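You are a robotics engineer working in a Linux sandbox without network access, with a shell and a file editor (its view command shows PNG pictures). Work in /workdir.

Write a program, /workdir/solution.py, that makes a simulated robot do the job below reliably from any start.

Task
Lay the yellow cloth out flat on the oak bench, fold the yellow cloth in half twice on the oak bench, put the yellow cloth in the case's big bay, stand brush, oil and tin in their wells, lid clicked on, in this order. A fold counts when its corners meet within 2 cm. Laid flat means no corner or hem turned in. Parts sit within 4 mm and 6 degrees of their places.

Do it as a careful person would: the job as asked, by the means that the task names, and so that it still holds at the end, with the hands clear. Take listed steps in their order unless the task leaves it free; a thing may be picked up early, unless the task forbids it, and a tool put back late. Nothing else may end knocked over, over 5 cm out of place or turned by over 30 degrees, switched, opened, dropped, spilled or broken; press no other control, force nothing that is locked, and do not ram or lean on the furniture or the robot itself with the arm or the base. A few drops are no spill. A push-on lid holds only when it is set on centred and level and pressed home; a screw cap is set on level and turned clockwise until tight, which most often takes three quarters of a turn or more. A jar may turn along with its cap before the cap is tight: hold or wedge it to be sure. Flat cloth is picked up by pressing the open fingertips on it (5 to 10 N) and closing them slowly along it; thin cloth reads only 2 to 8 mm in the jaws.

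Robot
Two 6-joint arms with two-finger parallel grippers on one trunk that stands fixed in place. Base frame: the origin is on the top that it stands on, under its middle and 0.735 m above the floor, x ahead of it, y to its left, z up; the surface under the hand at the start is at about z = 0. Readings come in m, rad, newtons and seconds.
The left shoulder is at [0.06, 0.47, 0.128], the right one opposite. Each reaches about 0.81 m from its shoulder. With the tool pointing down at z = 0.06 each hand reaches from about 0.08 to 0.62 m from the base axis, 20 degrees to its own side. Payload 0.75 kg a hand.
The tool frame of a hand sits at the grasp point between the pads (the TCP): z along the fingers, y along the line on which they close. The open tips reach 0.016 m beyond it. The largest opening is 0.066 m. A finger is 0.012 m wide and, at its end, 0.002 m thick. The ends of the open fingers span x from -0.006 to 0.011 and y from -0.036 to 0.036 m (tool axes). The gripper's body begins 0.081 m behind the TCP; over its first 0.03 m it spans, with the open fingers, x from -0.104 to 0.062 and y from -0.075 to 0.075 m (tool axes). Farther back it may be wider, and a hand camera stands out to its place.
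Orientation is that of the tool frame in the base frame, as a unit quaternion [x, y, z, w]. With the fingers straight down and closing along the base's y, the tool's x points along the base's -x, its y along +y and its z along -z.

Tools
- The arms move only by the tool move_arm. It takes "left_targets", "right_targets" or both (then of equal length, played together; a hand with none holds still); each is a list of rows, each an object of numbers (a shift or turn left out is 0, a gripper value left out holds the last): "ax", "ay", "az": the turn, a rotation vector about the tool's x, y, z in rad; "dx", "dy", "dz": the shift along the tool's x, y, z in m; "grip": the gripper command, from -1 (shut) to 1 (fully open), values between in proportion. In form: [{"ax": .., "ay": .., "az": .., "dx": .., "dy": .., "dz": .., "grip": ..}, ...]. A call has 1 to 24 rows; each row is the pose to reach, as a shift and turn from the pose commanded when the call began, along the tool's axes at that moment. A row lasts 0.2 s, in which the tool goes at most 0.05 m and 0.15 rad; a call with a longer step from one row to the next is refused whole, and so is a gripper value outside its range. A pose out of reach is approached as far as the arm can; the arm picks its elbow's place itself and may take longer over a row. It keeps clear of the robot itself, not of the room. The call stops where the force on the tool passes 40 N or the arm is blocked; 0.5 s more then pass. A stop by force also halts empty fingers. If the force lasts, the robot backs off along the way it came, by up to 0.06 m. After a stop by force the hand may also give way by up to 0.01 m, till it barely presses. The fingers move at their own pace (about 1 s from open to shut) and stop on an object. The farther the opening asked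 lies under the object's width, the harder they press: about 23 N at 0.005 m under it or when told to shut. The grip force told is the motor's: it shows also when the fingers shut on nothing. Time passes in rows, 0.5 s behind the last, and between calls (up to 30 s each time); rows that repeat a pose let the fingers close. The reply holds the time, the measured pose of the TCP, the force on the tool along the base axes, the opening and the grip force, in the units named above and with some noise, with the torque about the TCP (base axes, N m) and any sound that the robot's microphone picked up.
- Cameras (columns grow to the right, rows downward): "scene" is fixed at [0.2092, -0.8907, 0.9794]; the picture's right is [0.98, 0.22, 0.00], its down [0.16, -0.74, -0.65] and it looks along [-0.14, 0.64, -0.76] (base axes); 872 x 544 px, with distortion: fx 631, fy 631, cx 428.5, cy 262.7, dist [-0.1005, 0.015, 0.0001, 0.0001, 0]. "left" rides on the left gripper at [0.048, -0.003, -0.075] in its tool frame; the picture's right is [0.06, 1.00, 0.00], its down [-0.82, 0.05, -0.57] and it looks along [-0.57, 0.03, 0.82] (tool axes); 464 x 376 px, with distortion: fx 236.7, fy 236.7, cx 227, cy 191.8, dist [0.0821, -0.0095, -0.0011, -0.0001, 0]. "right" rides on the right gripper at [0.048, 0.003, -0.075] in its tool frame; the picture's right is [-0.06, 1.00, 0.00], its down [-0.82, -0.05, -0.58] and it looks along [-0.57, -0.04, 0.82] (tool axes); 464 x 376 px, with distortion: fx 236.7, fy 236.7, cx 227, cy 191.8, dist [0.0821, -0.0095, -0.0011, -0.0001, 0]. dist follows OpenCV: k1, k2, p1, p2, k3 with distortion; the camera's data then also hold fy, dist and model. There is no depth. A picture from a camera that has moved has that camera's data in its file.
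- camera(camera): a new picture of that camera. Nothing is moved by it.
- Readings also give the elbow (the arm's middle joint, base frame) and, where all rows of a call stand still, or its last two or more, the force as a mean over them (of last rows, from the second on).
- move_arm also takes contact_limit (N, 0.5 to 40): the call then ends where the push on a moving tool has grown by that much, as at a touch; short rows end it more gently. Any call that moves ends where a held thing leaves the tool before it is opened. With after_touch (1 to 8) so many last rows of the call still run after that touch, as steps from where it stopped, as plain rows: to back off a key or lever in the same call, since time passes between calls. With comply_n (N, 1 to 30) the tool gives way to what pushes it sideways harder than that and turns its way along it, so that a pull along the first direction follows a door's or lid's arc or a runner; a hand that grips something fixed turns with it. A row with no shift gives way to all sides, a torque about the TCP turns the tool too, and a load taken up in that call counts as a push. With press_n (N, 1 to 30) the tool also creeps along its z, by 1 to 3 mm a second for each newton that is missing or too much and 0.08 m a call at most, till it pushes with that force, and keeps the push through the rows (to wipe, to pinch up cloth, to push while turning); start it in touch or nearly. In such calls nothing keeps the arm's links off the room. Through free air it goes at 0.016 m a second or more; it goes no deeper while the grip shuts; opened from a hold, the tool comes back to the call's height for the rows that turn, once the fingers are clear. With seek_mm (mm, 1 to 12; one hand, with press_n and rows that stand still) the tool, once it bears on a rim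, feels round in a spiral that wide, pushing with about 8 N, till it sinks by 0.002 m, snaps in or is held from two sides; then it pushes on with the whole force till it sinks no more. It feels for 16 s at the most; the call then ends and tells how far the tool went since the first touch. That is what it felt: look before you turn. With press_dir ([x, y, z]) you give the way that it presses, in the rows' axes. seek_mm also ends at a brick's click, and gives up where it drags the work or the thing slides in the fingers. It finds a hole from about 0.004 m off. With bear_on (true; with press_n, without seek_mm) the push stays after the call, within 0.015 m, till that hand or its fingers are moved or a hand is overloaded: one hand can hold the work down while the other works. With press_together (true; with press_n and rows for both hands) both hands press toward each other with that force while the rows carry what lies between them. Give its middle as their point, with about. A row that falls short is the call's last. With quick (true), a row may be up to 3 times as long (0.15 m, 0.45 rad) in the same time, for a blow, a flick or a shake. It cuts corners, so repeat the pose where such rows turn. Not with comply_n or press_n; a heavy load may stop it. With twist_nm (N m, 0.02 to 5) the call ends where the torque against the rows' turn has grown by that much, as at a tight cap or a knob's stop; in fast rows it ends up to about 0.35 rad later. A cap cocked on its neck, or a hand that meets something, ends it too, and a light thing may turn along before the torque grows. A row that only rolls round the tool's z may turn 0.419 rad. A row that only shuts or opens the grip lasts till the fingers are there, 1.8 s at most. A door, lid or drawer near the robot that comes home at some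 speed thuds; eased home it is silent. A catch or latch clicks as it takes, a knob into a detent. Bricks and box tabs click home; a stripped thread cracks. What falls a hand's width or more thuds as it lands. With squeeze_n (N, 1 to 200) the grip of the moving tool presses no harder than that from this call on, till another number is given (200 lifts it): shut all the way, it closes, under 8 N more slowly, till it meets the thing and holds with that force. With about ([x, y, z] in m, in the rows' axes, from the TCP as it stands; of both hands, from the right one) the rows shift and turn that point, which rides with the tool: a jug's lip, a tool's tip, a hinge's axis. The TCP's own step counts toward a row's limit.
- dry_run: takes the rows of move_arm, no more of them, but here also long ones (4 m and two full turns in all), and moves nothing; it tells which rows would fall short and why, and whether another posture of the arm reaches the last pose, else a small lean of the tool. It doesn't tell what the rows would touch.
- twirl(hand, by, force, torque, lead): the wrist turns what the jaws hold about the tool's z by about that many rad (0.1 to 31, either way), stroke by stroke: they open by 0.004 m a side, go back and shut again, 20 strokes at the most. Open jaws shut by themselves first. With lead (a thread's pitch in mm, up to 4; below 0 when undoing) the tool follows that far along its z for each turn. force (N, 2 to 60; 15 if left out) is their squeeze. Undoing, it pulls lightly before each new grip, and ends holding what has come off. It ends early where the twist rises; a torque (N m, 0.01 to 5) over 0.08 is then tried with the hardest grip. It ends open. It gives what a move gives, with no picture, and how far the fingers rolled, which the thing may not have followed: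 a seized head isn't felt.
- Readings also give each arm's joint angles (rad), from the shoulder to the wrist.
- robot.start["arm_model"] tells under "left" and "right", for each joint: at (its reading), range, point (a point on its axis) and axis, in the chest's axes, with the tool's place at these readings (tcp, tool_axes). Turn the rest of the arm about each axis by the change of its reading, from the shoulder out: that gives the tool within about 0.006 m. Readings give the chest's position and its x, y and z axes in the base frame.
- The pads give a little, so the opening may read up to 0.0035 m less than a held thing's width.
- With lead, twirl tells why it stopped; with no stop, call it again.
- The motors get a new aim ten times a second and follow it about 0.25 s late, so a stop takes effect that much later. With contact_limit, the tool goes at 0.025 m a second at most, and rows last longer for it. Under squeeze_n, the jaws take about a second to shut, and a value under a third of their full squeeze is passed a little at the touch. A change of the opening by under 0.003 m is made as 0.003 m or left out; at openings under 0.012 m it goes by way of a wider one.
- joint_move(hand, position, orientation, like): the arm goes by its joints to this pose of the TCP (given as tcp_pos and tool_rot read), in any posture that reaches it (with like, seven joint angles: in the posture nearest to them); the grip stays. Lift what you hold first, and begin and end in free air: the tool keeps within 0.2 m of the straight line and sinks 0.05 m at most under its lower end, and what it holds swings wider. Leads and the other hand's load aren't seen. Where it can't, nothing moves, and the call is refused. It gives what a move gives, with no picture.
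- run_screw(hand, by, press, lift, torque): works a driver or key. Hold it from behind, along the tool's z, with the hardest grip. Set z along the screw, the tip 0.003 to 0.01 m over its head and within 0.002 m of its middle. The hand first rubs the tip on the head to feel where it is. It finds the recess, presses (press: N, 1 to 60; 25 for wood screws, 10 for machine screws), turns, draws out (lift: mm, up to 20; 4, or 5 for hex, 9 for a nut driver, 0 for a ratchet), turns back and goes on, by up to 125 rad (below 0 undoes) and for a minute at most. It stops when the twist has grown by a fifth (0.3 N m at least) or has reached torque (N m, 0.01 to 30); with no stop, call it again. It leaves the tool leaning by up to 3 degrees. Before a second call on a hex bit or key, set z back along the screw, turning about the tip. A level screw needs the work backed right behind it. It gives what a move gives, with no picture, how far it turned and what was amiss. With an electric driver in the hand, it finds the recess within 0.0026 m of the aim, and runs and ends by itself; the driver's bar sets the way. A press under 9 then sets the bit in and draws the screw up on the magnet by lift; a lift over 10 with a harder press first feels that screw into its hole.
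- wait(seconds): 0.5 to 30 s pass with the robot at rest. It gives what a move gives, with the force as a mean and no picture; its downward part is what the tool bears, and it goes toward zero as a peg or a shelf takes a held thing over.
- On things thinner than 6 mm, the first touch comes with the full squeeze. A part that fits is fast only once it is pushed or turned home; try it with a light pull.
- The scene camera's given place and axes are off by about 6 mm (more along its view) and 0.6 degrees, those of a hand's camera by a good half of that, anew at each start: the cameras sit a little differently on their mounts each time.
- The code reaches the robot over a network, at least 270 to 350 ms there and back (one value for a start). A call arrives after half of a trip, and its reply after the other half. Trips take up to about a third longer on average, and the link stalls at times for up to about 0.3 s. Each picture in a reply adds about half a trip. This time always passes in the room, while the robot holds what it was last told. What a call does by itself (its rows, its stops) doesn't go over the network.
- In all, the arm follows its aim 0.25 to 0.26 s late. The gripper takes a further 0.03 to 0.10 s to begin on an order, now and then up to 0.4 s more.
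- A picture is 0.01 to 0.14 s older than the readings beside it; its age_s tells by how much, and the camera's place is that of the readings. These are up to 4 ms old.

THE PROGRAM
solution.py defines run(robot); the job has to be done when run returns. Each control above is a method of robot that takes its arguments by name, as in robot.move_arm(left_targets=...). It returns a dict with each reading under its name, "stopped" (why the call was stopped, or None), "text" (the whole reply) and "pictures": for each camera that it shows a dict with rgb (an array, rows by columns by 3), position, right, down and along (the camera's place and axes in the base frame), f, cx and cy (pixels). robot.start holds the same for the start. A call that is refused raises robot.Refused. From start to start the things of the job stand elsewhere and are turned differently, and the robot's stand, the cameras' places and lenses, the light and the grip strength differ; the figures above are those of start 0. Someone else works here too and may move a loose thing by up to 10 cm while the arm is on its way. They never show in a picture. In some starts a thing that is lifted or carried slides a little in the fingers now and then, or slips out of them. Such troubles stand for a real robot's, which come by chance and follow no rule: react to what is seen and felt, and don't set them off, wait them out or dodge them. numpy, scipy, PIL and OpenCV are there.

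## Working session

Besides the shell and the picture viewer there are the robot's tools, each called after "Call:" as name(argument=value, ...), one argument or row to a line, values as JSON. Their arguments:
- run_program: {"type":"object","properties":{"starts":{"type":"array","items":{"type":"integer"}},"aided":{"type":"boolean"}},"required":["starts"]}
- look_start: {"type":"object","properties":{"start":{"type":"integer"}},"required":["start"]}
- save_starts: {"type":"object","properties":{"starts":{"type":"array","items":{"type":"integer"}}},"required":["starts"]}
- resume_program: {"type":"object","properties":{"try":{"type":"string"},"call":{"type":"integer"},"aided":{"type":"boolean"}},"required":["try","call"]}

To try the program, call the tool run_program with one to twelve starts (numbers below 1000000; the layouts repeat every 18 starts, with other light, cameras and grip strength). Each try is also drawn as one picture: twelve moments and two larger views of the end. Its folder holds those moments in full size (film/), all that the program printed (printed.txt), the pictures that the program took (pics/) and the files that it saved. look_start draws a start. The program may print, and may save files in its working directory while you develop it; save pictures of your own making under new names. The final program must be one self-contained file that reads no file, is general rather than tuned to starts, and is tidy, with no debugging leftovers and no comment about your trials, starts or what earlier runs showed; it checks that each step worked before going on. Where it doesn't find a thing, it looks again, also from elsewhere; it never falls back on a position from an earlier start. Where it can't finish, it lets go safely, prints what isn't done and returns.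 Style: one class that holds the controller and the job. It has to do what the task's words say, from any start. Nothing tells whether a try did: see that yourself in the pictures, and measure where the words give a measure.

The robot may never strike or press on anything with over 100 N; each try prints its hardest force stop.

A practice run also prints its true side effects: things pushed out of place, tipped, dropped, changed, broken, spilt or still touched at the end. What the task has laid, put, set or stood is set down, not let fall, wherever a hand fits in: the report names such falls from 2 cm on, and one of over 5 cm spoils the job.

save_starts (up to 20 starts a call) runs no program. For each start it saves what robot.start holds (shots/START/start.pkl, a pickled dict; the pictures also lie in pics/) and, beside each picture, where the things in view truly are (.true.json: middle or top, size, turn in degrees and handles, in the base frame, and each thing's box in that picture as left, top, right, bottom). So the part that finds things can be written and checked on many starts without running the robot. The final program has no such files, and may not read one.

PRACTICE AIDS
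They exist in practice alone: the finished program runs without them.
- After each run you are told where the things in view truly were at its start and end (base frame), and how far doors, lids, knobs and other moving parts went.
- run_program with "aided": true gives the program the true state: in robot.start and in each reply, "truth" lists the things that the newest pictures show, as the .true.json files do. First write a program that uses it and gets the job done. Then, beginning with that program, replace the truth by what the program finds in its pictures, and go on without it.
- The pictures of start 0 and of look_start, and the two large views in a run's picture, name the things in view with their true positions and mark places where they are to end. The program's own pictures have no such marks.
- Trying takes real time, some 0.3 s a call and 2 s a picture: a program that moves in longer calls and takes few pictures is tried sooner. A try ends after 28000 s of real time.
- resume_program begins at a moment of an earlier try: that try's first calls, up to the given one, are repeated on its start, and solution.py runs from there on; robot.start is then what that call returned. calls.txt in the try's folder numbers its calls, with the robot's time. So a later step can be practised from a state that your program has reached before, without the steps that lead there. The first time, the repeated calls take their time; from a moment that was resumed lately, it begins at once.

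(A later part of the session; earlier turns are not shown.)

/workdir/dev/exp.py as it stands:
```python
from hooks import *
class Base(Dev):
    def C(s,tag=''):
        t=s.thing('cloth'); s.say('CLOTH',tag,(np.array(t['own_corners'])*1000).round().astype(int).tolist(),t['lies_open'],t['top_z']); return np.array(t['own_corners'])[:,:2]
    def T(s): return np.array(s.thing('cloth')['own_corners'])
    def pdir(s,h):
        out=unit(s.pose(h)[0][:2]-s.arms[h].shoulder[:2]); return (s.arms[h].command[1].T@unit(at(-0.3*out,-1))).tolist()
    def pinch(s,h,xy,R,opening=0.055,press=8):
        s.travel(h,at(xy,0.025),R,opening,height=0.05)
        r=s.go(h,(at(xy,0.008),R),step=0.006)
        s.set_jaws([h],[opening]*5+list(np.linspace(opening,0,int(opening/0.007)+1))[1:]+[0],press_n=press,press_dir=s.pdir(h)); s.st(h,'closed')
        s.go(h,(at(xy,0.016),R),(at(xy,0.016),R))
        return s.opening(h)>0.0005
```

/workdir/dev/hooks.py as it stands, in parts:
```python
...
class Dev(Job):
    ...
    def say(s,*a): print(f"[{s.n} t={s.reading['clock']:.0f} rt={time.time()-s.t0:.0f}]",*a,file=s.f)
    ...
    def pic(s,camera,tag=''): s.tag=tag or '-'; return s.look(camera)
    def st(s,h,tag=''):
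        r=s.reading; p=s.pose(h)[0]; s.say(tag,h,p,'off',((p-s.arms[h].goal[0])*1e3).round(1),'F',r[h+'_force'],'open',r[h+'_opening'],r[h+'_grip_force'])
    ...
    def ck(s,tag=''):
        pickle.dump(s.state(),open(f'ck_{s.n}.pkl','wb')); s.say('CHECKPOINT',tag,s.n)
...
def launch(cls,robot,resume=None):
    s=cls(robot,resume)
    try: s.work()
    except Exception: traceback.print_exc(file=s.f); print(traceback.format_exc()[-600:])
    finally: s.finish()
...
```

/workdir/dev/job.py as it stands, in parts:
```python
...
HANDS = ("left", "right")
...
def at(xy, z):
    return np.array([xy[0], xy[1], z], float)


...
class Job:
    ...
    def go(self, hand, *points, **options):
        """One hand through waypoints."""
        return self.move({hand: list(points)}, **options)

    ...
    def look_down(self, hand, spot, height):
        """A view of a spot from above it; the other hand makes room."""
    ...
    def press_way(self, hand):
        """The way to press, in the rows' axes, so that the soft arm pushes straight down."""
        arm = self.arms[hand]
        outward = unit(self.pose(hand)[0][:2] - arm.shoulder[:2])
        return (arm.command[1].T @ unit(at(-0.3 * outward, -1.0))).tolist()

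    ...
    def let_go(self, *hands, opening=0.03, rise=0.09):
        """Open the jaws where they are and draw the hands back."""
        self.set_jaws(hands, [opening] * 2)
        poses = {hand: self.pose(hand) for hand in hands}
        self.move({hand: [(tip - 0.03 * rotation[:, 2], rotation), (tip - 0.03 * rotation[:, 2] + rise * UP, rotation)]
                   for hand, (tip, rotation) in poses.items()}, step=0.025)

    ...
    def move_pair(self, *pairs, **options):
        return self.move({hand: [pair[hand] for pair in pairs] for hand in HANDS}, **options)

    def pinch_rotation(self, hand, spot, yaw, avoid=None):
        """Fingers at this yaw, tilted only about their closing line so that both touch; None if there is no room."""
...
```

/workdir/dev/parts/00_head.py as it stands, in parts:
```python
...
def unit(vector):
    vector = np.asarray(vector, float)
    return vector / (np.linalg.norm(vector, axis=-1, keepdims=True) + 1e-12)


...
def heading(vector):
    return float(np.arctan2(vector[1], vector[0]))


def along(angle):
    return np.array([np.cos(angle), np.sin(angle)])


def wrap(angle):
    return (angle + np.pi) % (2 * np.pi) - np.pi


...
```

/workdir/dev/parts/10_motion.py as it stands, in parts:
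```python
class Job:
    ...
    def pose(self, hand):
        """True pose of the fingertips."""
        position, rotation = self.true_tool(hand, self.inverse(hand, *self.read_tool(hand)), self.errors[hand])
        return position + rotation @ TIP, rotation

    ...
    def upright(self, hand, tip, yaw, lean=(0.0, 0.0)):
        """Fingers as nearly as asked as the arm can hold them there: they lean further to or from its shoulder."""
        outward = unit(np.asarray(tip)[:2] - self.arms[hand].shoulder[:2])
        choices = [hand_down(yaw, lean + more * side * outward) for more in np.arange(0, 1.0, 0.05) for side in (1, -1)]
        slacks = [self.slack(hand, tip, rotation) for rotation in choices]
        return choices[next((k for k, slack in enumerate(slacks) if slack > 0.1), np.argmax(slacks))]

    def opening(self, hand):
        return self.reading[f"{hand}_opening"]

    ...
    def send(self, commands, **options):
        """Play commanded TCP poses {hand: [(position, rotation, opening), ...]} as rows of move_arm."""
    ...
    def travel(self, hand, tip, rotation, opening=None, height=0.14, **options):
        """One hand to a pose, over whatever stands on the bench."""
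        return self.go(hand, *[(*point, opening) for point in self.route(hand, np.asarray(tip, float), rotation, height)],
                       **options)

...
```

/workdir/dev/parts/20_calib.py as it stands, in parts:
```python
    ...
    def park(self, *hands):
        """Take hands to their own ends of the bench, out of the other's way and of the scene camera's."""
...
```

```bash
cd /workdir; cat dev/parts/30_cloth_see.py dev/parts/40_cloth_do.py dev/parts/90_work.py; cat solution.py
```

```text
    # ------------------------------------------------------------------ seeing the cloth

    def map_cloth(self, views, z=0.003):
        """The cloth's outline from above, as these views show it, or None."""
        points = grid(*MAP_RANGE, 0.001, z)
        total, weights, close = (np.zeros(points.shape[:2], np.float32) for _ in range(3))
        for view in views:
            pixels = project(view, points)
            rays = view.pos - points
            steep = rays[..., 2] / norm(rays)
            seen = in_picture(view, pixels) & (sample(view.robot, pixels) < 0.5) & (rays @ view.rot[:, 2] < 0)
            weight = seen * steep**8 / rays[..., 2] ** 3
            total += weight * sample(view.yellowness - view.redness, pixels)
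            weights += weight
            if view.camera in HANDS:
                close = np.maximum(close, seen * steep)
        yellow = total / (weights + 1e-9)
        count, labels = cv2.connectedComponents(cv2.morphologyEx((yellow > 0.34).astype(np.uint8), cv2.MORPH_OPEN, disc(1)))
        strong = np.bincount(labels[yellow > 0.55], minlength=count)
        strong[0] = 0
        if strong.max() < 3000:
            return None
        parts = np.isin(labels, np.flatnonzero((strong > 150) & (strong > 0.4 * np.bincount(labels.ravel()))))
        joined = cv2.morphologyEx((parts | (labels == strong.argmax())).astype(np.uint8), cv2.MORPH_CLOSE, disc(3))
        border = max(cv2.findContours(joined, cv2.RETR_EXTERNAL, cv2.CHAIN_APPROX_NONE)[0], key=cv2.contourArea)
        mask = cv2.fillPoly(np.zeros_like(joined), [border], 1)
        outline = resample(gaussian_filter1d(map_points(border[:, 0, ::-1]), 1.2, axis=0, mode="wrap"))
        area = cross(outline, np.roll(outline, -1, 0)).sum() / 2
        rim = cv2.morphologyEx(mask, cv2.MORPH_GRADIENT, disc(8))
        return SimpleNamespace(outline=outline if area > 0 else outline[::-1], area=abs(area), mask=mask, views=views,
                               middle=map_points(np.argwhere(mask).mean(0)), unseen=rim & (close < 0.8))

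    def look_down(self, hand, spot, height):
        """A view of a spot from above it; the other hand makes room."""
        tip = at(spot, height)
        toward = heading(spot - self.arms[hand].shoulder[:2])
        choices = [(tip - at(back * along(toward), 0.0), toward + shift) for back in np.arange(0.0, 0.25, 0.03)
                   for shift in (0.0, 0.8, -0.8)]
        poses = [(point, hand_viewing(point, at(spot, 0.0), yaw)) for point, yaw in choices]
        pose = next((pose for pose in poses if self.slack(hand, *pose) > 0.05 and room_gap(*pose) > 0.01), None)
        if pose is None:
            return None
        self.make_room(other(hand), pose)
        self.travel(hand, *pose, OPEN)
        return self.look(hand)

    def make_room(self, hand, pose):
        """Park this hand if it is near a pose that the other one is to take."""
        if hands_gap(self.pose(hand), pose) < 0.12 or norm(self.pose(hand)[0][:2] - pose[0][:2]) < 0.3:
            self.park(hand)

    def survey_cloth(self, spot=None, z=0.003):
        """Map the cloth, looking down on it until all of its outline is seen."""
        views = [self.look("scene")]
        cloth = self.map_cloth(views, z)
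        spots = [cloth.middle] if spot is None and cloth else [] if spot is None else [spot]
        spots += [CLOTH_SPOT + [0.0, y] for y in (0.0, 0.2, -0.2)]
        for _ in range(6):
            hand = "left" if spots[0][1] > -0.03 else "right"
            view = self.look_down(hand, spots.pop(0), 0.27)
            views += [view] if view else []
            cloth = self.map_cloth(views, z)
            if cloth:
                count, _, stats, middles = cv2.connectedComponentsWithStats(cloth.unseen)
                if count == 1 or stats[1:, 4].max() < 150:
                    break
                spots = [map_points(middles[1 + stats[1:, 4].argmax(), ::-1])]
            elif not spots:
                break
        if cloth is None:
            raise Unfinished("the cloth was not found")
        return cloth

    def cloth_tips(self, cloth):
        """Tips of the outline: place, way inward, and how much each looks like a true corner."""
        outline = cloth.outline
        fine, middle, coarse = (tip_angles(outline, reach) for reach in (7, 15, 30))
        blend = fine + middle + 0.5 * coarse
        tips = []
        for k in np.flatnonzero((blend == minimum_filter1d(blend, 41, mode="wrap")) & (middle < 2.6)):
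            ahead, behind = (unit(outline[(k + step) % len(outline)] - outline[k]) for step in (28, -28))
            inward = heading(ahead) + coarse[k] / 2
            score = -2.0 * max(0, fine[k] - 1.8) - 1.5 * max(0, middle[k] - 1.75) - max(0, abs(coarse[k] - 1.55) - 0.25)
            tips.append(SimpleNamespace(point=outline[k], inward=wrap(inward), score=score,
                                        angles=(fine[k], middle[k], coarse[k])))
        return tips

    def fit_box(self, cloth):
        """The outline as a four-sided figure: its corners, and how far the outline strays from it."""
        outline = cloth.outline
        corners = cv2.boxPoints(cv2.minAreaRect((outline * 1000).astype(np.float32))).astype(float) / 1000
        if cross(corners[1] - corners[0], corners[2] - corners[1]) < 0:
            corners = corners[::-1]
        marks = [int(norm(outline - corner).argmin()) for corner in corners]
        lines, bulge = [], 0.0
        for start, end in zip(marks, np.roll(marks, -1)):
            side = np.roll(outline, -start, 0)[:(end - start) % len(outline)]
            if len(side) < 40:
                return None
            line = cv2.fitLine(side[12:-12].astype(np.float32), cv2.DIST_L1, 0, 1e-4, 1e-4).ravel().astype(float)
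            lines.append((line[2:], line[:2]))
            bulge = max(bulge, np.abs(cross(line[:2], side[12:-12] - line[2:])).max())
        corners = np.array([p + d * cross(q - p, e) / (cross(d, e) + 1e-9)
                            for (p, d), (q, e) in zip(lines, lines[-1:] + lines[:-1])])
        return SimpleNamespace(corners=corners, tips=outline[marks], bulge=bulge,
                               sides=norm(np.roll(corners, -1, 0) - corners),
                               blunt=np.array([norm(outline - corner).min() for corner in corners]))

    # ------------------------------------------------------------------ handling the cloth

    def press_way(self, hand):
        """The way to press, in the rows' axes, so that the soft arm pushes straight down."""
        arm = self.arms[hand]
        outward = unit(self.pose(hand)[0][:2] - arm.shoulder[:2])
        return (arm.command[1].T @ unit(at(-0.3 * outward, -1.0))).tolist()

    def holds_cloth(self, hand):
        return 0.0005 < self.opening(hand) < 0.02

    def pinch(self, hand, spot, rotation, opening, floor=0.0):
        """Press the open fingertips on the cloth, close them along it and lift a little."""
        over = (at(spot, floor + 0.07), rotation)
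        if hands_gap(self.pose(other(hand)), over) < 0.12:
            aside = over[0] + at(0.1 * unit(spot - self.pose(other(hand))[0][:2]), 0.02)
            if self.slack(hand, aside, rotation) > 0 and room_gap(aside, rotation) > 0:
                self.travel(hand, aside, rotation, opening, height=0.1)
        if (self.travel(hand, at(spot, floor + 0.03), rotation, opening, height=over[0][2] + 0.02)
                or self.go(hand, (at(spot, floor + 0.008), rotation), step=0.007)):
            return False
        closing = np.linspace(opening, 0.0, int(opening / 0.007) + 1)[1:]
        self.set_jaws([hand], [opening] * 5 + list(closing) + [0.0], press_n=8, press_dir=self.press_way(hand))
        self.go(hand, *[(at(spot, floor + 0.018), rotation)] * 2)
        return self.holds_cloth(hand)

    def let_go(self, *hands, opening=0.03, rise=0.09):
        """Open the jaws where they are and draw the hands back."""
        self.set_jaws(hands, [opening] * 2)
        poses = {hand: self.pose(hand) for hand in hands}
        self.move({hand: [(tip - 0.03 * rotation[:, 2], rotation), (tip - 0.03 * rotation[:, 2] + rise * UP, rotation)]
                   for hand, (tip, rotation) in poses.items()}, step=0.025)

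    def pair(self, middle, span, z, yaws, angle=np.pi / 2, lean=(0.0, 0.0)):
        """Poses of both hands, `span` apart with the left one toward `angle`, leaning apart as far as needed."""
        for apart in np.arange(0.0, 0.75, 0.1):
            poses = {}
            for hand, side in zip(HANDS, (1, -1)):
                tip = at(middle + side * span / 2 * along(angle), z)
                poses[hand] = (tip, self.upright(hand, tip, yaws[hand], lean - side * apart * along(angle)))
            if hands_gap(*poses.values()) > 0.035:
                break
        return poses

    def move_pair(self, *pairs, **options):
        return self.move({hand: [pair[hand] for pair in pairs] for hand in HANDS}, **options)

    def pinch_rotation(self, hand, spot, yaw, avoid=None):
        """Fingers at this yaw, tilted only about their closing line so that both touch; None if there is no room."""
        for tilt in (0.0, 0.15, -0.15, 0.3, -0.3, 0.45, -0.45):
            rotation = hand_down(yaw, tilt * along(yaw))
            poses = [(at(spot, z), rotation) for z in (0.0, 0.05)]
            if all(self.slack(hand, *pose) > 0.05 and room_gap(*pose) > 0.005
                   and (avoid is None or hands_gap(pose, avoid) > 0.03) for pose in poses):
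                return rotation
        return None

    def plan_spread(self, tips, middle):
        """How the hands take these two tips (left, right) and lay the cloth by them, or None."""
        spots = {hand: tip.point + 0.011 * along(tip.inward) for hand, tip in zip(HANDS, tips)}
        across = spots["left"] - spots["right"]
        side = np.sign(cross(middle - spots["right"], across))
        plans = []
        for senses in product((1, -1), repeat=2):
            first, last = {}, {}
            for hand, tip, sense, sign in zip(HANDS, tips, senses, (1, -1)):
                waist = heading(spots[hand] - self.arms[hand].shoulder[:2])
                first[hand] = waist + wrap(tip.inward + sense * np.pi / 2 - waist)
                swing = wrap(np.pi / 2 - heading(across))
                last[hand] = first[hand] + swing + np.clip(wrap(heading([side, -sign]) - tip.inward - swing), -0.9, 0.9)
            roll = max(abs(last[hand] + sign) for hand, sign in zip(HANDS, (1, -1)))
            rotations = {"left": self.pinch_rotation("left", spots["left"], first["left"])}
            if roll > 2.45 or rotations["left"] is None:
                continue
            for away in (0.0, 0.3, 0.6):
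                tip = at(spots["left"], 0.025)
                waiting = (tip, self.upright("left", tip, first["left"], -away * unit(across)))
                rotations["right"] = self.pinch_rotation("right", spots["right"], first["right"], waiting)
                if rotations["right"] is not None:
                    lean = sum(norm(rotation[:2, 2]) for rotation in rotations.values())
                    plans.append(SimpleNamespace(spots=spots, rotations=rotations, waiting=waiting, first=first, last=last,
                                                 side=side, tips=tips, cost=lean + 0.3 * away + 0.1 * roll))
        return min(plans, key=lambda plan: plan.cost, default=None)

    def choose_spread(self, cloth, tried):
        """The best two tips to spread the cloth by: like corners, far apart, on one side of it, not tried before."""
        rated = []
        for tips in combinations(self.cloth_tips(cloth), 2):
            tips = sorted(tips, key=lambda tip: -tip.point[1])
            across = tips[0].point - tips[1].point
            offsets = cross(unit(across), cloth.outline - tips[1].point)
            beyond = min(offsets.max(), -offsets.min())
            again = sum(norm(tip.point - point) < 0.05 for tip in tips for point in tried)
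            if norm(across) > 0.12:
                rated.append((tips[0].score + tips[1].score - 12 * beyond - 0.5 * again
                              - 5 * max(0, 0.26 - norm(across)) - 30 * max(0, norm(across) - 0.33), tips))
        plans = []
        for rating, tips in sorted(rated, key=lambda entry: -entry[0])[:8]:
            for order in (tips, tips[::-1]):
                plan = self.plan_spread(order, cloth.middle) if order[0].point[1] > order[1].point[1] - 0.08 else None
                if plan:
                    plans.append((rating - plan.cost, plan))
        return max(plans, key=lambda entry: entry[0], default=(0, None))[1]

    def stretch(self, middle, span, z, yaws):
        """Draw the hands apart until the cloth between them is taut; returns their distance."""
        log = []
        while span < 0.42:
            span += 0.015
            self.move_pair(self.pair(middle, span, z, yaws), step=0.004, free=False)
            true = norm(self.pose("left")[0] - self.pose("right")[0])
            pull = (self.reading["right_force"][1] - self.reading["left_force"][1]) / 2
            log.append((span, true, pull))
            self.note("stretch", np.round(log[-1], 4), self.opening("left"), self.opening("right"))
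            if len(log) > 1 and (span - true) - min(a - b for a, b, _ in log) > 0.02:
                break
        return true - 0.005

    def spread(self, plan):
        """Take two tips, lift the cloth, stretch it and lay it down while drawing it along the bench."""
        for hand, tip in zip(HANDS, plan.tips):
            rotation = plan.rotations[hand]
            self.make_room(other(hand), (at(plan.spots[hand], 0.05), rotation)) if hand == "left" else None
            if not (self.pinch(hand, plan.spots[hand], rotation, 0.042)
                    or self.pinch(hand, plan.spots[hand] + 0.015 * along(tip.inward), rotation, 0.058)):
                self.let_go(*HANDS[:HANDS.index(hand) + 1])
                return False
            if hand == "left":
                self.go(hand, plan.waiting)
        across = plan.spots["left"] - plan.spots["right"]
        start, span = (plan.spots["left"] + plan.spots["right"]) / 2, norm(across)
        pairs = [self.pair(start + share * (CLOTH_SPOT - start), span, z,
                           {hand: plan.first[hand] + share * (plan.last[hand] - plan.first[hand]) for hand in HANDS},
                           heading(across) + share * wrap(np.pi / 2 - heading(across)))
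                 for share, z in ((0.0, 0.05), (0.2, 0.13), (0.5, 0.2), (0.75, 0.26), (1.0, 0.3))]
        self.move_pair(*pairs)
        span = self.stretch(CLOTH_SPOT, span, 0.3, plan.last)
        self.note("span", span)

        def stage(ahead, z):
            return self.pair(CLOTH_SPOT + [plan.side * ahead, 0.0], span, z, plan.last)

        self.move_pair(stage(0.1, 0.38), stage(0.19, 0.38))
        self.move_pair(stage(0.15, 0.3), stage(0.02, 0.16), stage(-0.11, 0.04), stage(-0.15, 0.015), stage(-0.17, 0.011),
                       step=0.025)
        held = all(self.holds_cloth(hand) for hand in HANDS)
        self.released = [self.pose(hand)[0][:2] for hand in HANDS]
        self.let_go(*HANDS)
        return held


def run(robot):
    Job(robot).work()
import sys; sys.path.insert(0,'/workdir/dev')
from exp import *
class Exp(Dev):
    C=Base.C; T=Base.T
    def pinch(s,h,*a,**k):
        r=Dev.pinch(s,h,*a,**k); s.say('pinch',h,a[0],a[1][:,2],r,s.opening(h),'corner dist',(norm(s.T()-s.pose(h)[0])*1e3).round()); return r
    def work(s):
        s.cal(); spot=None; s.maps=[]
        for it in range(4):
            i0=len(s.views); cl=s.survey_cloth(spot); b=s.fit_box(cl); s.C(); 
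            s.say('area',cl.area,b and (b.sides,b.bulge,b.blunt))
            flat=b and b.sides.min()>.285 and b.bulge<.012 and b.blunt.max()<.012
            plan=None if flat or it==3 else s.choose_spread(cl,s.released)
            s.maps.append(dict(views=range(i0,len(s.views)),tips=plan and plan.tips,truth=s.T()))
            s.ck('survey')
            if not plan: break
            s.say('plan',plan.spots,plan.first,plan.last,plan.side,plan.cost)
            s.say('spread',s.spread(plan)); spot=CLOTH_SPOT
def run(robot): launch(Exp,robot)
```

```bash
cd /workdir; cat dev/hooks.py dev/exp.py dev/fake.py dev/t10.py dev/show.py dev/maps.py dev/build.py
```

```text
import sys,time,pickle,copy,traceback,os; sys.path.insert(0,'/workdir/dev')
from job import *
import job as J
np.set_printoptions(precision=4, suppress=True, linewidth=170)
class Dev(Job):
    """logging wrapper: log.txt, log.pkl (views), checkpoints ck_<call>.pkl"""
    def __init__(s,robot,resume=None):
        if resume:
            s.__dict__.update(pickle.load(open(resume,'rb'))); s.robot=robot
            if 'left_tcp_pos' in robot.start: s.reading=robot.start
        else:
            s.n=0; s.truth=robot.start.get('truth'); s.start0=robot.start; Job.__init__(s,robot)
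        s.views=[]; s.t0=time.time(); s.f=open('log.txt','w',buffering=1); s.tag=''
    def say(s,*a): print(f"[{s.n} t={s.reading['clock']:.0f} rt={time.time()-s.t0:.0f}]",*a,file=s.f)
    def note(s,*a): s.say(*a)
    def call(s,control,**k):
        s.n+=1; r=Job.call(s,control,**k)
        if r.get('truth'): s.truth=r['truth']
        if control!='camera':
            ex=[l[:150] for l in r['text'].split('\n') if not l.startswith(('left_','right_','chest','clock','left joints','right joints'))]
            if ex: s.say('   !',ex)
        return r
    def thing(s,name):
        for t in s.truth or []:
            if t['name'].endswith(name): return t
    def look(s,camera):
        v=Job.look(s,camera); cl=s.thing('cloth')
        e={k:x for k,x in v.__dict__.items() if k in('camera','dist','lens','given','angles','opening','pos','rot','tool')}
        e.update(png=cv2.imencode('.png',v.rgb)[1],tag=s.tag or sys._getframe(1).f_code.co_name,truth=s.truth,n=s.n); s.views.append(e)
        s.say(f'  pic {len(s.views)-1} {camera} {e["tag"]}',(cl['own_corners'],cl['lies_open']) if cl else ''); s.tag=''
        return v
    def pic(s,camera,tag=''): s.tag=tag or '-'; return s.look(camera)
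    def st(s,h,tag=''):
        r=s.reading; p=s.pose(h)[0]; s.say(tag,h,p,'off',((p-s.arms[h].goal[0])*1e3).round(1),'F',r[h+'_force'],'open',r[h+'_opening'],r[h+'_grip_force'])
    def cal(s):
        """cached calibration"""
        import hashlib
        key=hashlib.md5(np.round(s.start0['pictures']['scene']['position'],4).tobytes()+np.round(s.start0['left_tcp_pos'],2).tobytes()).hexdigest()[:8]
        f=f'/workdir/cache/{key}.pkl'
        if os.path.exists(f):
            s.__dict__.update(pickle.load(open(f,'rb')))
            for h in HANDS: s.sync(h)
            s.park(*HANDS)
        else:
            s.calibrate()
            s.say([(x.view.camera[0],len(x.points),round(float(np.sqrt(np.mean(s.misfit(x,s.case,None)**2))),1)) for x in s.sightings if x.thing=='case'])
            for x in s.sightings:
                for k in ('rgb','light','redness','yellowness','case_red','robot'): x.view.__dict__.pop(k,None)
            pickle.dump({k:getattr(s,k) for k in ('errors','case','wood','sightings')},open(f,'wb'))
            s.park(*HANDS)
        s.say('case',s.case); [s.say(k,(v*1e3).round(0)) for k,v in s.errors.items()]
    def state(s):
        d={k:v for k,v in s.__dict__.items() if k not in('robot','views','f','t0')}
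        return d
    def ck(s,tag=''):
        pickle.dump(s.state(),open(f'ck_{s.n}.pkl','wb')); s.say('CHECKPOINT',tag,s.n)
    def finish(s):
        d=s.state(); d['sightings']=[]
        pickle.dump(dict(views=s.views,state=d),open('log.pkl','wb')); s.say('END')
def launch(cls,robot,resume=None):
    s=cls(robot,resume)
    try: s.work()
    except Exception: traceback.print_exc(file=s.f); print(traceback.format_exc()[-600:])
    finally: s.finish()
class Off(Job):
    """offline replay of logged views"""
    def __init__(s,run):
        L=pickle.load(open(f'/workdir/runs/{run}/log.pkl','rb')); s.__dict__.update(L['state']); s.L=L['views']
    def note(s,*a): print(*a)
    def view(s,i,relocate=True):
        e=s.L[i]; v=SimpleNamespace(**e); v.rgb=cv2.imdecode(e['png'],1)
        if relocate: s.locate(v,s.errors[v.camera])
        s.colour(v); return v
    def thing(s,name,i=None):
        for e in (s.L if i is None else [s.L[i]]):
            for t in e['truth'] or []:
                if t['name'].endswith(name): return t
from hooks import *
class Base(Dev):
    def C(s,tag=''):
        t=s.thing('cloth'); s.say('CLOTH',tag,(np.array(t['own_corners'])*1000).round().astype(int).tolist(),t['lies_open'],t['top_z']); return np.array(t['own_corners'])[:,:2]
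    def T(s): return np.array(s.thing('cloth')['own_corners'])
    def pdir(s,h):
        out=unit(s.pose(h)[0][:2]-s.arms[h].shoulder[:2]); return (s.arms[h].command[1].T@unit(at(-0.3*out,-1))).tolist()
    def pinch(s,h,xy,R,opening=0.055,press=8):
        s.travel(h,at(xy,0.025),R,opening,height=0.05)
        r=s.go(h,(at(xy,0.008),R),step=0.006)
        s.set_jaws([h],[opening]*5+list(np.linspace(opening,0,int(opening/0.007)+1))[1:]+[0],press_n=press,press_dir=s.pdir(h)); s.st(h,'closed')
        s.go(h,(at(xy,0.016),R),(at(xy,0.016),R))
        return s.opening(h)>0.0005
"""kinematic stand-in robot, to catch plain errors before a run"""
import sys; sys.path.insert(0,'/workdir/dev')
from hooks import *
class Fake:
    class Refused(Exception): pass
    def __init__(s,k):
        s.start=pickle.load(open(f'/workdir/shots/{k}/start.pkl','rb')); s.r={k:v for k,v in s.start.items() if k not in('pictures','arm_model')}
        import json,glob
        s.start['truth']=s.r['truth']=json.load(open(glob.glob(f'/workdir/shots/{k}/pics/*scene*.true.json')[0]))
        T=s.r['truth']; s.start['truth']=s.r['truth']=T if isinstance(T,list) else T['things']
        s.r['text']=''; s.r['stopped']=None
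    def move_arm(s,**k):
        for h in HANDS:
            rows=k.get(h+'_targets')
            if not rows: continue
            assert len(rows)<=24
            r=rows[-1]; R=Rotation.from_quat(s.r[h+'_tool_rot']).as_matrix()
            s.r[h+'_tcp_pos']=np.array(s.r[h+'_tcp_pos'])+R@[r['dx'],r['dy'],r['dz']]
            s.r[h+'_tool_rot']=Rotation.from_matrix(R@turn([r['ax'],r['ay'],r['az']])).as_quat()
            if 'grip' in r: s.r[h+'_opening']=max(.002,(r['grip']+1)/2*OPEN)
        s.r['clock']+=.2*len(k.get('left_targets') or k['right_targets'])+.8
        return dict(s.r)
    def joint_move(s,**k): return dict(s.r)
    def wait(s,**k): return dict(s.r)
    def camera(s,camera): return dict(pictures={camera:s.start['pictures'][camera]},text='',stopped=None)
import sys; sys.path.insert(0,'/workdir/dev'); sys.path.insert(0,'/workdir')
from fake import *
import solution
os.chdir('/workdir/tmp')
solution.Exp.calibrate_on=lambda s,h,L:[s.aim(h,*x) for x in L]
solution.Exp.cal=solution.Exp.calibrate
solution.Exp.ck=lambda s,t='':0
solution.run(Fake(int(sys.argv[1]) if len(sys.argv)>1 else 7))
print(open('log.txt').read()[-150:])
import sys; sys.path.insert(0,'/workdir/dev')
from hooks import *
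from mont import mont
import glob
def findrun(r):
    return r if '_' in r else os.path.basename(sorted(glob.glob('/workdir/runs/*_start'+r))[-1])
if __name__=='__main__':
    ims=[]
    for run in sys.argv[1].split(','):
        run=findrun(run); o=Off(run)
        idx=eval(sys.argv[2]) if sys.argv[2]!='all' else range(len(o.L))
        for i in idx:
            if i>=len(o.L) or i<-len(o.L): continue
            v=o.view(i); im=v.rgb[...,::-1].copy(); cl=o.thing('cloth',i)
            if cl:
                for k,(u,w) in enumerate(project(v,cl['own_corners'])):
                    if abs(u)<2000 and abs(w)<2000: cv2.circle(im,(int(u),int(w)),3,(255,0,0),1); cv2.putText(im,str(k),(int(u)+4,int(w)-4),0,.4,(255,0,0),1)
            if v.camera=='scene':
                u,w=project(v,[0.28,0.03,0.06]); k=v.lens[0,0]/norm(v.pos-[.28,0,0])*.42; W=int(2*k); H=int(W*376/464)
                u=int(np.clip(u-W/2,0,im.shape[1]-W)); w=int(np.clip(w-H/2,0,im.shape[0]-H)); im=im[w:w+H,u:u+W]
            ims.append((im,f"{run.split('start')[1]}:{i%len(o.L)} {v.camera} {v.tag}"))
    cv2.imwrite('/workdir/tmp/a.png',mont(ims,int(sys.argv[3]) if len(sys.argv)>3 else 4,int(sys.argv[4]) if len(sys.argv)>4 else 400))
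import sys; sys.path.insert(0,'/workdir/dev')
from hooks import *
from mont import mont
from show import findrun
def top(o,views,xr=(0.0,0.58),yr=(-0.22,0.30),z=0.003):
    P=grid(xr,yr,0.001,z); best=np.zeros(P.shape[:2]); im=np.zeros(P.shape[:2]+(3,),np.uint8)
    for v in views:
        px=project(v,P); r=v.pos-P; w=(in_picture(v,px)&(sample(v.robot,px)<.5))*(r[...,2]/norm(r))**8/r[...,2]**3
        c=cv2.remap(v.rgb[...,::-1].copy(),px[...,0].astype(np.float32),px[...,1].astype(np.float32),cv2.INTER_LINEAR)
        im[w>best]=c[w>best]; best=np.maximum(best,w)
    return np.ascontiguousarray(im[::-1,::-1]),lambda p:(int(round((yr[1]-p[1])*1000-1)),int(round((xr[1]-p[0])*1000-1)))
if __name__=='__main__':
    ims=[]
    for run in sys.argv[1].split(','):
        run=findrun(run); o=Off(run)
        for j,m in enumerate(o.maps):
            if len(sys.argv)>4 and j not in [q%len(o.maps) for q in eval(sys.argv[4])]: continue
            V=[o.view(i) for i in m['views']]; cl=o.map_cloth(V); im,f=top(o,V)
            cv2.polylines(im,[np.array([f(p) for p in cl.outline])],True,(255,255,255),1)
            for t in o.cloth_tips(cl): cv2.putText(im,f'{t.score:.1f}',f(t.point-0.02*along(t.inward)+[0,.015]),0,.6,(0,255,0),2)
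            for k,c in enumerate(m['truth']): cv2.circle(im,f(c),5,(255,0,0),2)
            for t in m['tips'] or []: cv2.arrowedLine(im,f(t.point),f(t.point+0.03*along(t.inward)),(0,0,255),2)
            ims.append((im,f"{run.split('start')[1]}:{j} n={len(V)} {m.get('tag','')}"))
    cv2.imwrite('/workdir/tmp/a.png',mont(ims,int(sys.argv[2]),int(sys.argv[3])))
import glob
open('/workdir/dev/job.py','w').write(''.join(open(f).read() for f in sorted(glob.glob('/workdir/dev/parts/*.py'))))
```

```bash
cd /workdir; cat shots/2/pics/*scene*.true.json | python3 -c "
import json,sys
d=json.load(sys.stdin)
for t in (d if isinstance(d,list) else d['things']): print(t)
"; ls runs/014_start2; tail -30 runs/014_start2/printed.txt; df -h /workdir | tail -1
```

```text
{'name': 'yellow cloth', 'centre': [0.191, 0.071, 0.016], 'corners': [[0.138, -0.026, 0.007], [0.289, 0.048, 0.001], [0.268, 0.199, 0.002], [0.111, 0.117, 0.011]], 'top_z': 0.063, 'own_corners': [[0.175, 0.096, 0.001], [0.123, 0.018, 0.001], [0.254, -0.007, 0.001], [0.268, 0.199, 0.002]], 'lies_open': 0.3, 'box': [310, 259, 431, 313]}
{'name': "case's big bay", 'top': [0.287, -0.29, 0.005], 'size': [0.22, 0.214], 'yaw': -90.0}
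{'name': 'small wax tin', 'centre': [0.169, 0.306, 0.013], 'size': [0.052, 0.052, 0.025], 'yaw': -39.0, 'tilt': 0, 'foot_top_z': [0.0, 0.025], 'box': [253, 304, 282, 330]}
{'name': 'small oil bottle', 'centre': [0.013, 0.286, 0.04], 'size': [0.03, 0.03, 0.08], 'yaw': 151.0, 'tilt': 0, 'foot_top_z': [0.0, 0.08], 'box': [283, 334, 304, 377]}
{'name': 'round polish brush', 'centre': [0.383, 0.238, 0.032], 'size': [0.042, 0.042, 0.064], 'yaw': 80.0, 'tilt': 0, 'foot_top_z': [0.0, 0.064], 'box': [270, 232, 290, 263]}
{'name': 'small wax tin lid', 'centre': [0.306, 0.433, 0.006], 'size': [0.057, 0.056, 0.012], 'yaw': -13.0, 'tilt': 0, 'foot_top_z': [0.0, 0.012], 'box': [181, 284, 209, 303]}
{'name': 'small carton of corners', 'centre': [0.59, -0.481, 0.025], 'size': [0.062, 0.046, 0.05], 'yaw': -86.0, 'tilt': 0, 'foot_top_z': [0.0, 0.05], 'box': [507, 146, 535, 173]}
{'name': 'small carton of zip pulls', 'centre': [0.59, -0.403, 0.029], 'size': [0.062, 0.046, 0.058], 'yaw': -90.0, 'tilt': 0, 'foot_top_z': [0.0, 0.058], 'box': [488, 148, 510, 177]}
{'name': 'small carton of sliders', 'centre': [0.59, -0.325, 0.033], 'size': [0.062, 0.046, 0.066], 'yaw': -93.0, 'tilt': 0, 'foot_top_z': [0.0, 0.066], 'box': [456, 150, 472, 181]}
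{'name': 'small carton of clasps', 'centre': [0.59, 0.409, 0.029], 'size': [0.062, 0.046, 0.058], 'yaw': -93.0, 'tilt': 0, 'foot_top_z': [0.0, 0.058], 'box': [176, 201, 207, 234]}
{'name': 'small carton of toggles', 'centre': [0.59, 0.331, 0.025], 'size': [0.062, 0.046, 0.05], 'yaw': -85.0, 'tilt': 0, 'foot_top_z': [0.0, 0.05], 'box': [208, 197, 241, 229]}
{'name': 'small carton of strap ends', 'centre': [0.59, 0.487, 0.033], 'size': [0.062, 0.046, 0.066], 'yaw': -91.0, 'tilt': 0, 'foot_top_z': [0.0, 0.066], 'box': [144, 204, 175, 240]}
{'name': 'care case', 'centre': [0.24, -0.29, 0.016], 'size': [0.232, 0.32, 0.032], 'yaw': -90.0, 'tilt': 0, 'foot_top_z': [0.0, 0.032], 'box': [447, 192, 601, 291]}
{'name': 'small carton of key rings', 'centre': [0.59, 0.565, 0.025], 'size': [0.062, 0.046, 0.05], 'yaw': -86.0, 'tilt': 0, 'foot_top_z': [0.0, 0.05], 'box': [108, 220, 124, 249]}
calls.txt
ck_105.pkl
ck_38.pkl
ck_7.pkl
ck_72.pkl
film
film.png
log.pkl
log.txt
pics
printed.txt
solution.py
/dev/vda        252G  2.1G   80G   3% /
```

View /workdir/start0/pics/000_scene.png

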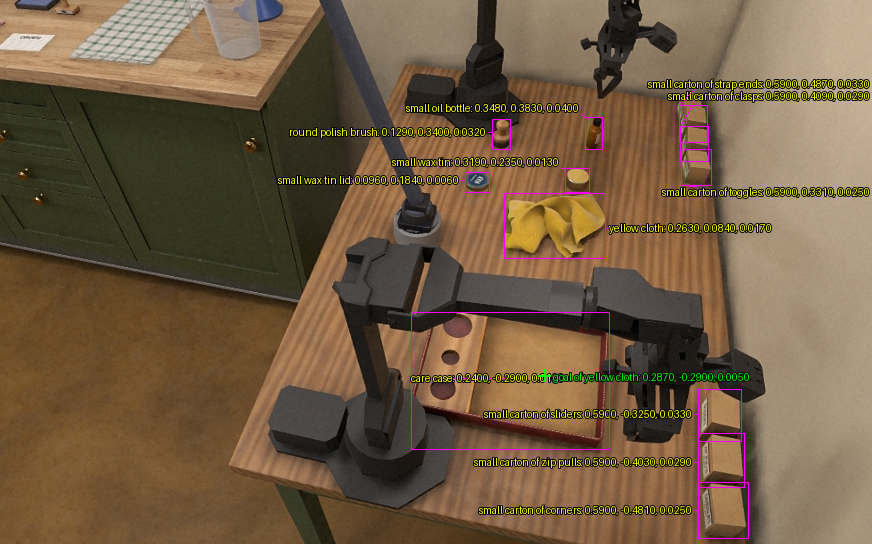

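```bash
cd /workdir; for s in 2 3 4 7 13 14; do echo start $s; grep -E "CLOTH|CHECKPOINT" runs/014_start$s/log.txt | cut -c1-150; done; cat dev/mont.py | head -30
```

```text
start 2
[7 t=10 rt=13] CLOTH  [[175, 96, 1], [123, 18, 1], [254, -7, 1], [268, 199, 2]] 0.3 0.063
[7 t=10 rt=14] CHECKPOINT survey 7
[38 t=88 rt=234] CLOTH  [[193, -39, 1], [403, -132, 2], [403, 121, 12], [103, 119, 7]] 0.78 0.029
[38 t=88 rt=234] CHECKPOINT survey 38
[72 t=171 rt=407] CLOTH  [[165, -125, 1], [468, -120, 7], [475, 174, 17], [174, 172, 9]] 0.97 0.017
[72 t=171 rt=407] CHECKPOINT survey 72
[105 t=253 rt=602] CLOTH  [[176, -134, 1], [477, -119, 7], [484, 185, 5], [178, 166, 9]] 0.97 0.009
[105 t=253 rt=602] CHECKPOINT survey 105
start 3
[9 t=12 rt=18] CLOTH  [[139, 78, 1], [138, -14, 1], [257, 28, 1], [238, 200, 1]] 0.28 0.07
[9 t=12 rt=18] CHECKPOINT survey 9
[51 t=100 rt=342] CLOTH  [[290, -225, 6], [482, -164, 15], [267, -130, 1], [163, -127, 5]] 0.42 0.043
[51 t=100 rt=342] CHECKPOINT survey 51
[85 t=190 rt=557] CLOTH  [[116, -34, 1], [395, -151, 3], [403, 162, 1], [112, 144, 10]] 0.82 0.029
[85 t=190 rt=557] CHECKPOINT survey 85
[119 t=265 rt=766] CLOTH  [[215, -174, 1], [515, -119, 1], [457, 178, 3], [161, 99, 11]] 0.93 0.019
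[119 t=265 rt=766] CHECKPOINT survey 119
start 4
[7 t=10 rt=15] CLOTH  [[178, 100, 1], [143, -11, 1], [245, 9, 1], [289, 169, 1]] 0.26 0.066
[7 t=10 rt=15] CHECKPOINT survey 7
[44 t=96 rt=297] CLOTH  [[334, 27, 1], [127, -116, 1], [252, 2, 1], [91, 216, 13]] 0.52 0.034
[44 t=96 rt=297] CHECKPOINT survey 44
[80 t=192 rt=547] CLOTH  [[508, -115, 1], [231, -122, 1], [221, 169, 3], [452, 169, 5]] 0.8 0.024
[80 t=192 rt=547] CHECKPOINT survey 80
[110 t=274 rt=742] CLOTH  [[402, -117, 1], [110, -117, 1], [107, 184, 10], [404, 182, 16]] 0.96 0.016
[110 t=274 rt=742] CHECKPOINT survey 110
start 7
[9 t=13 rt=20] CLOTH  [[174, 25, 1], [156, -68, 1], [340, -16, 1], [203, 177, 1]] 0.37 0.047
[9 t=13 rt=20] CHECKPOINT survey 9
[45 t=100 rt=296] CLOTH  [[251, -39, 1], [90, -147, 3], [297, -23, 5], [111, 193, 1]] 0.42 0.042
[45 t=100 rt=296] CHECKPOINT survey 45
[81 t=186 rt=505] CLOTH  [[171, -123, 1], [473, -117, 1], [478, 177, 18], [188, 164, 1]] 0.97 0.018
[81 t=186 rt=506] CHECKPOINT survey 81
[119 t=291 rt=765] CLOTH  [[74, -121, 1], [357, -148, 1], [388, 145, 17], [97, 157, 1]] 0.94 0.02
[119 t=291 rt=765] CHECKPOINT survey 119
start 13
[47 t=96 rt=138] CLOTH  [[206, 69, 1], [161, -26, 1], [299, -38, 1], [265, 174, 2]] 0.3 0.061
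[47 t=96 rt=138] CHECKPOINT survey 47
[83 t=183 rt=374] CLOTH  [[245, -62, 1], [206, -168, 42], [330, 26, 7], [102, 176, 1]] 0.53 0.042
[83 t=183 rt=374] CHECKPOINT survey 83
[106 t=236 rt=489] CLOTH  [[246, -62, 1], [208, -169, 41], [343, 29, 19], [105, 179, 1]] 0.58 0.041
[106 t=236 rt=489] CHECKPOINT survey 106
[137 t=320 rt=694] CLOTH  [[177, 165, 1], [188, -144, 1], [497, -125, 1], [476, 179, 7]] 0.97 0.011
[137 t=320 rt=694] CHECKPOINT survey 137
start 14
[47 t=93 rt=135] CLOTH  [[222, 43, 1], [184, -24, 1], [310, -57, 1], [319, 133, 2]] 0.3 0.051
[47 t=93 rt=135] CHECKPOINT survey 47
[89 t=193 rt=381] CLOTH  [[171, 160, 1], [194, -142, 2], [503, -116, 12], [470, 179, 7]] 0.96 0.012
[89 t=193 rt=381] CHECKPOINT survey 89
[118 t=267 rt=558] CLOTH  [[335, -49, 1], [113, -133, 1], [366, -73, 10], [231, -62, 10]] 0.24 0.063
[118 t=267 rt=558] CHECKPOINT survey 118
[149 t=355 rt=780] CLOTH  [[327, -142, 3], [114, -101, 14], [101, 180, 5], [404, 140, 4]] 0.84 0.032
[149 t=355 rt=780] CHECKPOINT survey 149
import sys,pickle,cv2,numpy as np
def mont(ims,cols,w):
    out=[]
    h=int(w*376/464)
    for im,t in ims:
        s=min(w/im.shape[1],h/im.shape[0]); r=cv2.resize(im,None,fx=s,fy=s,interpolation=cv2.INTER_AREA if s<1 else cv2.INTER_CUBIC)
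        c=np.zeros((h,w,3),np.uint8); c[:min(h,r.shape[0]),:min(w,r.shape[1])]=r[:h,:w]
        cv2.putText(c,t,(4,16),0,0.5,(0,255,255),1); out.append(c)
    while len(out)%cols: out.append(np.zeros_like(out[0]))
    return np.vstack([np.hstack(out[i:i+cols]) for i in range(0,len(out),cols)])
def proj(p,X):
    d=np.array(X)-p['position']; x=d@p['right']/(d@p['along']); y=d@p['down']/(d@p['along'])
    return p['f']*x+p['cx'],p['f']*y+p['cy']
if __name__=='__main__':
    L=pickle.load(open(sys.argv[1]+'/log.pkl','rb'))['log']
    idx=eval(sys.argv[2]) if len(sys.argv)>2 and sys.argv[2]!='all' else range(len(L))
    cols=int(sys.argv[3]) if len(sys.argv)>3 else 4; w=int(sys.argv[4]) if len(sys.argv)>4 else 400
    ims=[]
    for i in idx:
        if i>=len(L): break
        e=L[i]; im=e['pic']['rgb'][...,::-1].copy()
        if e['cam']=='scene':
            u,v=proj(e['pic'],[0.28,0.0,0.08]); u=int(np.clip(u-200,0,im.shape[1]-400)); v=int(np.clip(v-162,0,im.shape[0]-324)); im=im[v:v+324,u:u+400]
        ims.append((im,f"{i} {e['cam']} {e['tag']}"))
    cv2.imwrite('/workdir/tmp/a.png',mont(ims,cols,w))
```

```bash
cd /workdir; cat > dev/exp2.py <<'E'
from exp import *
import re
def here(): return int(re.search(r'start(\d+)',os.getcwd()).group(1)) if 'start' in os.getcwd() else -1
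class F(Dev):
    C=Base.C; T=Base.T
    def scoop(s,h,spot,R,opening,slide,floor=0.0,press=8):
        s.travel(h,at(spot,floor+0.03),R,opening,height=0.09)
        s.go(h,(at(spot,floor+0.008),R),step=0.007); s.st(h,'down')
        cl=np.linspace(opening,0,int(opening/0.007)+1)[1:]; p,r=s.arms[h].command
        rows=[(p,r,opening)]*5+[(p+at(slide,0)*(1-o/opening),r,o) for o in cl]+[(p+at(slide,0),r,0.0)]
        s.send({h:rows},press_n=press,press_dir=s.press_way(h)); 
        t=s.pose(h)[0]; s.say('closed',h,'moved',((t[:2]-spot)*1e3).round(),'want',(slide*1e3).round(),'z',t[2],s.opening(h))
        s.go(h,*[(at(t,floor+0.018),R)]*2)
        return t[:2]
    def yaw_for(s,h,spot,inward,sense):
        w=heading(spot-s.arms[h].shoulder[:2]); return w+wrap(inward+sense*np.pi/2-w)
E
cat > solution.py <<'E'
import sys; sys.path.insert(0,'/workdir/dev')
from exp2 import *
CK={2:105,4:110,14:89,13:137}
class Exp(F):
    def work(s):
        k=here(); c=s.C(); mid=c.mean(0); side=-1 if k==4 else 1   # side: carry direction -side
        idx={}
        for h,sg in zip(HANDS,(1,-1)):
            idx[h]=(int(np.argmax((c-mid)@[side,sg])),int(np.argmax((c-mid)@[-side,sg])))
        g={};yaw={};inw={}
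        for h in HANDS:
            p=c[idx[h][0]]; inw[h]=heading(mid-p); spot=p+0.011*along(inw[h])
            ys=[s.yaw_for(h,spot,inw[h],q) for q in (1,-1)]; w=heading(spot-s.arms[h].shoulder[:2])
            yaw[h]=min(ys,key=lambda y:abs(y-w)); R=s.pinch_rotation(h,spot,yaw[h])
            if h=='left': s.park('right')
            g[h]=s.scoop(h,spot,R,0.042,0.021*along(inw[h])); c=s.C('pinched '+h)
        s.pic('scene','pinched')
        tg={h:c[idx[h][1]]+0.032*unit(mid-c[idx[h][1]]) for h in HANDS}
        way=unit(sum(tg[h]-g[h] for h in HANDS))
        LEAN={2:0.5,4:0.0,14:0.8,13:0.5}.get(k,0.5)
        def P(u,z,lean):
            out={}
            for h in HANDS:
                t=at(g[h]+u*(tg[h]-g[h]),z); out[h]=(t,s.upright(h,t,yaw[h],-lean*way))
            return out
        s.move_pair(P(0.02,0.035,0),P(0.15,0.065,0),P(0.33,0.095,.1*LEAN),P(0.5,0.105,.3*LEAN),step=0.02); s.C('top'); s.pic('scene','top')
        s.move_pair(P(0.67,0.095,.6*LEAN),P(0.85,0.06,.9*LEAN),P(0.97,0.03,LEAN),step=0.02); s.C('near'); s.pic('scene','near')
        s.move_pair(P(1,0.012,LEAN),step=0.01); s.C('down'); [s.st(h) for h in HANDS]; s.pic('left','down'); 
        s.ck('down')
        s.let_go(*HANDS); c=s.C('released'); s.say('MISS',[((c[idx[h][0]]-c[idx[h][1]])*1e3).round() for h in HANDS])
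        s.park('right'); s.look_down('left',c.mean(0)+[0.07*side,0],0.22); s.pic('scene','end'); s.ck('folded')
def run(robot): launch(Exp,robot,f'/workdir/runs/014_start{here()}/ck_{CK[here()]}.pkl' if here()>=0 else None)
E
python3 dev/build.py; python3 dev/t10.py
```

```text
t=37 rt=0]   pic 5 scene end ([[0.174, 0.025, 0.001], [0.156, -0.068, 0.001], [0.34, -0.016, 0.001], [0.203, 0.177, 0.001]], 0.37)
[22 t=37 rt=0] END
```

Call:
resume_program(
  try="014_start2",
  call=105,
  aided=true,
)

```text
start 2: the program ran to its end; ended at 298 s after 22 calls; force stops 0; side effects: none; picture: runs/015_start2/film.png
truly, at the start (base frame, m): yellow cloth middle [0.191, 0.071, 0.016], its own corners [[0.175, 0.096, 0.001], [0.123, 0.018, 0.001], [0.254, -0.007, 0.001], [0.268, 0.199, 0.002]], 30% lying open; case's big bay top [0.287, -0.29, 0.005], turned -90.0 degrees; small wax tin middle [0.169, 0.306, 0.013], turned -39.0 degrees; small oil bottle middle [0.013, 0.286, 0.04], turned 151.0 degrees; round polish brush middle [0.383, 0.238, 0.032], turned 80.0 degrees; small wax tin lid middle [0.306, 0.433, 0.006], turned -13.0 degrees; small carton of corners middle [0.59, -0.481, 0.025], turned -86.0 degrees; small carton of zip pulls middle [0.59, -0.403, 0.029], turned -90.0 degrees; small carton of sliders middle [0.59, -0.325, 0.033], turned -93.0 degrees; small carton of clasps middle [0.59, 0.409, 0.029], turned -93.0 degrees; small carton of toggles middle [0.59, 0.331, 0.025], turned -85.0 degrees; small carton of strap ends middle [0.59, 0.487, 0.033], turned -91.0 degrees; care case middle [0.24, -0.29, 0.016], turned -90.0 degrees; small carton of key rings middle [0.59, 0.565, 0.025], turned -86.0 degrees
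truly, at the end (base frame, m): yellow cloth middle [0.244, 0.017, 0.004], its own corners [[0.155, -0.127, 0.001], [0.214, -0.115, 0.01], [0.195, 0.149, 0.031], [0.187, 0.165, 0.009]], 46% lying open; oak bench top [0.225, 0.035, 0.0], turned -90.0 degrees; case's big bay top [0.287, -0.29, 0.005], turned -90.0 degrees; small wax tin middle [0.169, 0.306, 0.013], turned -39.0 degrees; small oil bottle middle [0.013, 0.286, 0.04], turned 151.0 degrees; round polish brush middle [0.383, 0.238, 0.032], turned 80.0 degrees; small wax tin lid middle [0.306, 0.433, 0.006], turned -13.0 degrees; small carton of corners middle [0.59, -0.481, 0.025], turned -86.0 degrees; small carton of zip pulls middle [0.59, -0.403, 0.029], turned -90.0 degrees; small carton of sliders middle [0.59, -0.325, 0.033], turned -93.0 degrees; care case middle [0.24, -0.29, 0.016], turned -90.0 degrees
```

Call:
resume_program(
  try="014_start4",
  call=110,
  aided=true,
)

```text
start 4: the program ran to its end; ended at 327 s after 24 calls; force stops 1, the hardest at 40 N; side effects: none; picture: runs/016_start4/film.png
truly, at the start (base frame, m): yellow cloth middle [0.21, 0.066, 0.022], its own corners [[0.178, 0.1, 0.001], [0.143, -0.011, 0.001], [0.245, 0.009, 0.001], [0.289, 0.169, 0.001]], 26% lying open; oak bench top [0.225, 0.035, 0.0], turned -90.0 degrees; case's big bay top [0.287, -0.29, 0.005], turned -90.0 degrees; small wax tin middle [0.179, 0.327, 0.013], turned 1.0 degrees; small oil bottle middle [0.396, 0.329, 0.04], turned -97.0 degrees; round polish brush middle [0.12, 0.235, 0.032], turned 133.0 degrees; small wax tin lid middle [0.021, 0.256, 0.006], turned -70.0 degrees; small carton of corners middle [0.59, -0.481, 0.025], turned -86.0 degrees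; small carton of zip pulls middle [0.59, -0.403, 0.029], turned -90.0 degrees; small carton of sliders middle [0.59, -0.325, 0.033], turned -93.0 degrees; care case middle [0.24, -0.29, 0.016], turned -90.0 degrees; small carton of toggles middle [0.59, 0.331, 0.025], turned -85.0 degrees
truly, at the end (base frame, m): yellow cloth middle [0.324, 0.035, 0.004], its own corners [[0.401, -0.115, 0.001], [0.36, -0.097, 0.007], [0.389, 0.181, 0.011], [0.392, 0.184, 0.016]], 48% lying open; oak bench top [0.225, 0.035, 0.0], turned -90.0 degrees; case's big bay top [0.283, -0.295, 0.005], turned -89.0 degrees; small wax tin middle [0.179, 0.327, 0.013], turned 1.0 degrees; round polish brush middle [0.103, 0.26, 0.032], turned 132.0 degrees; small wax tin lid middle [0.021, 0.256, 0.006], turned -70.0 degrees; small carton of corners middle [0.59, -0.481, 0.025], turned -86.0 degrees; small carton of zip pulls middle [0.59, -0.403, 0.029], turned -90.0 degrees; small carton of sliders middle [0.59, -0.325, 0.033], turned -93.0 degrees; care case middle [0.236, -0.296, 0.016], turned -89.0 degrees; small carton of toggles middle [0.59, 0.331, 0.025], turned -85.0 degrees
```

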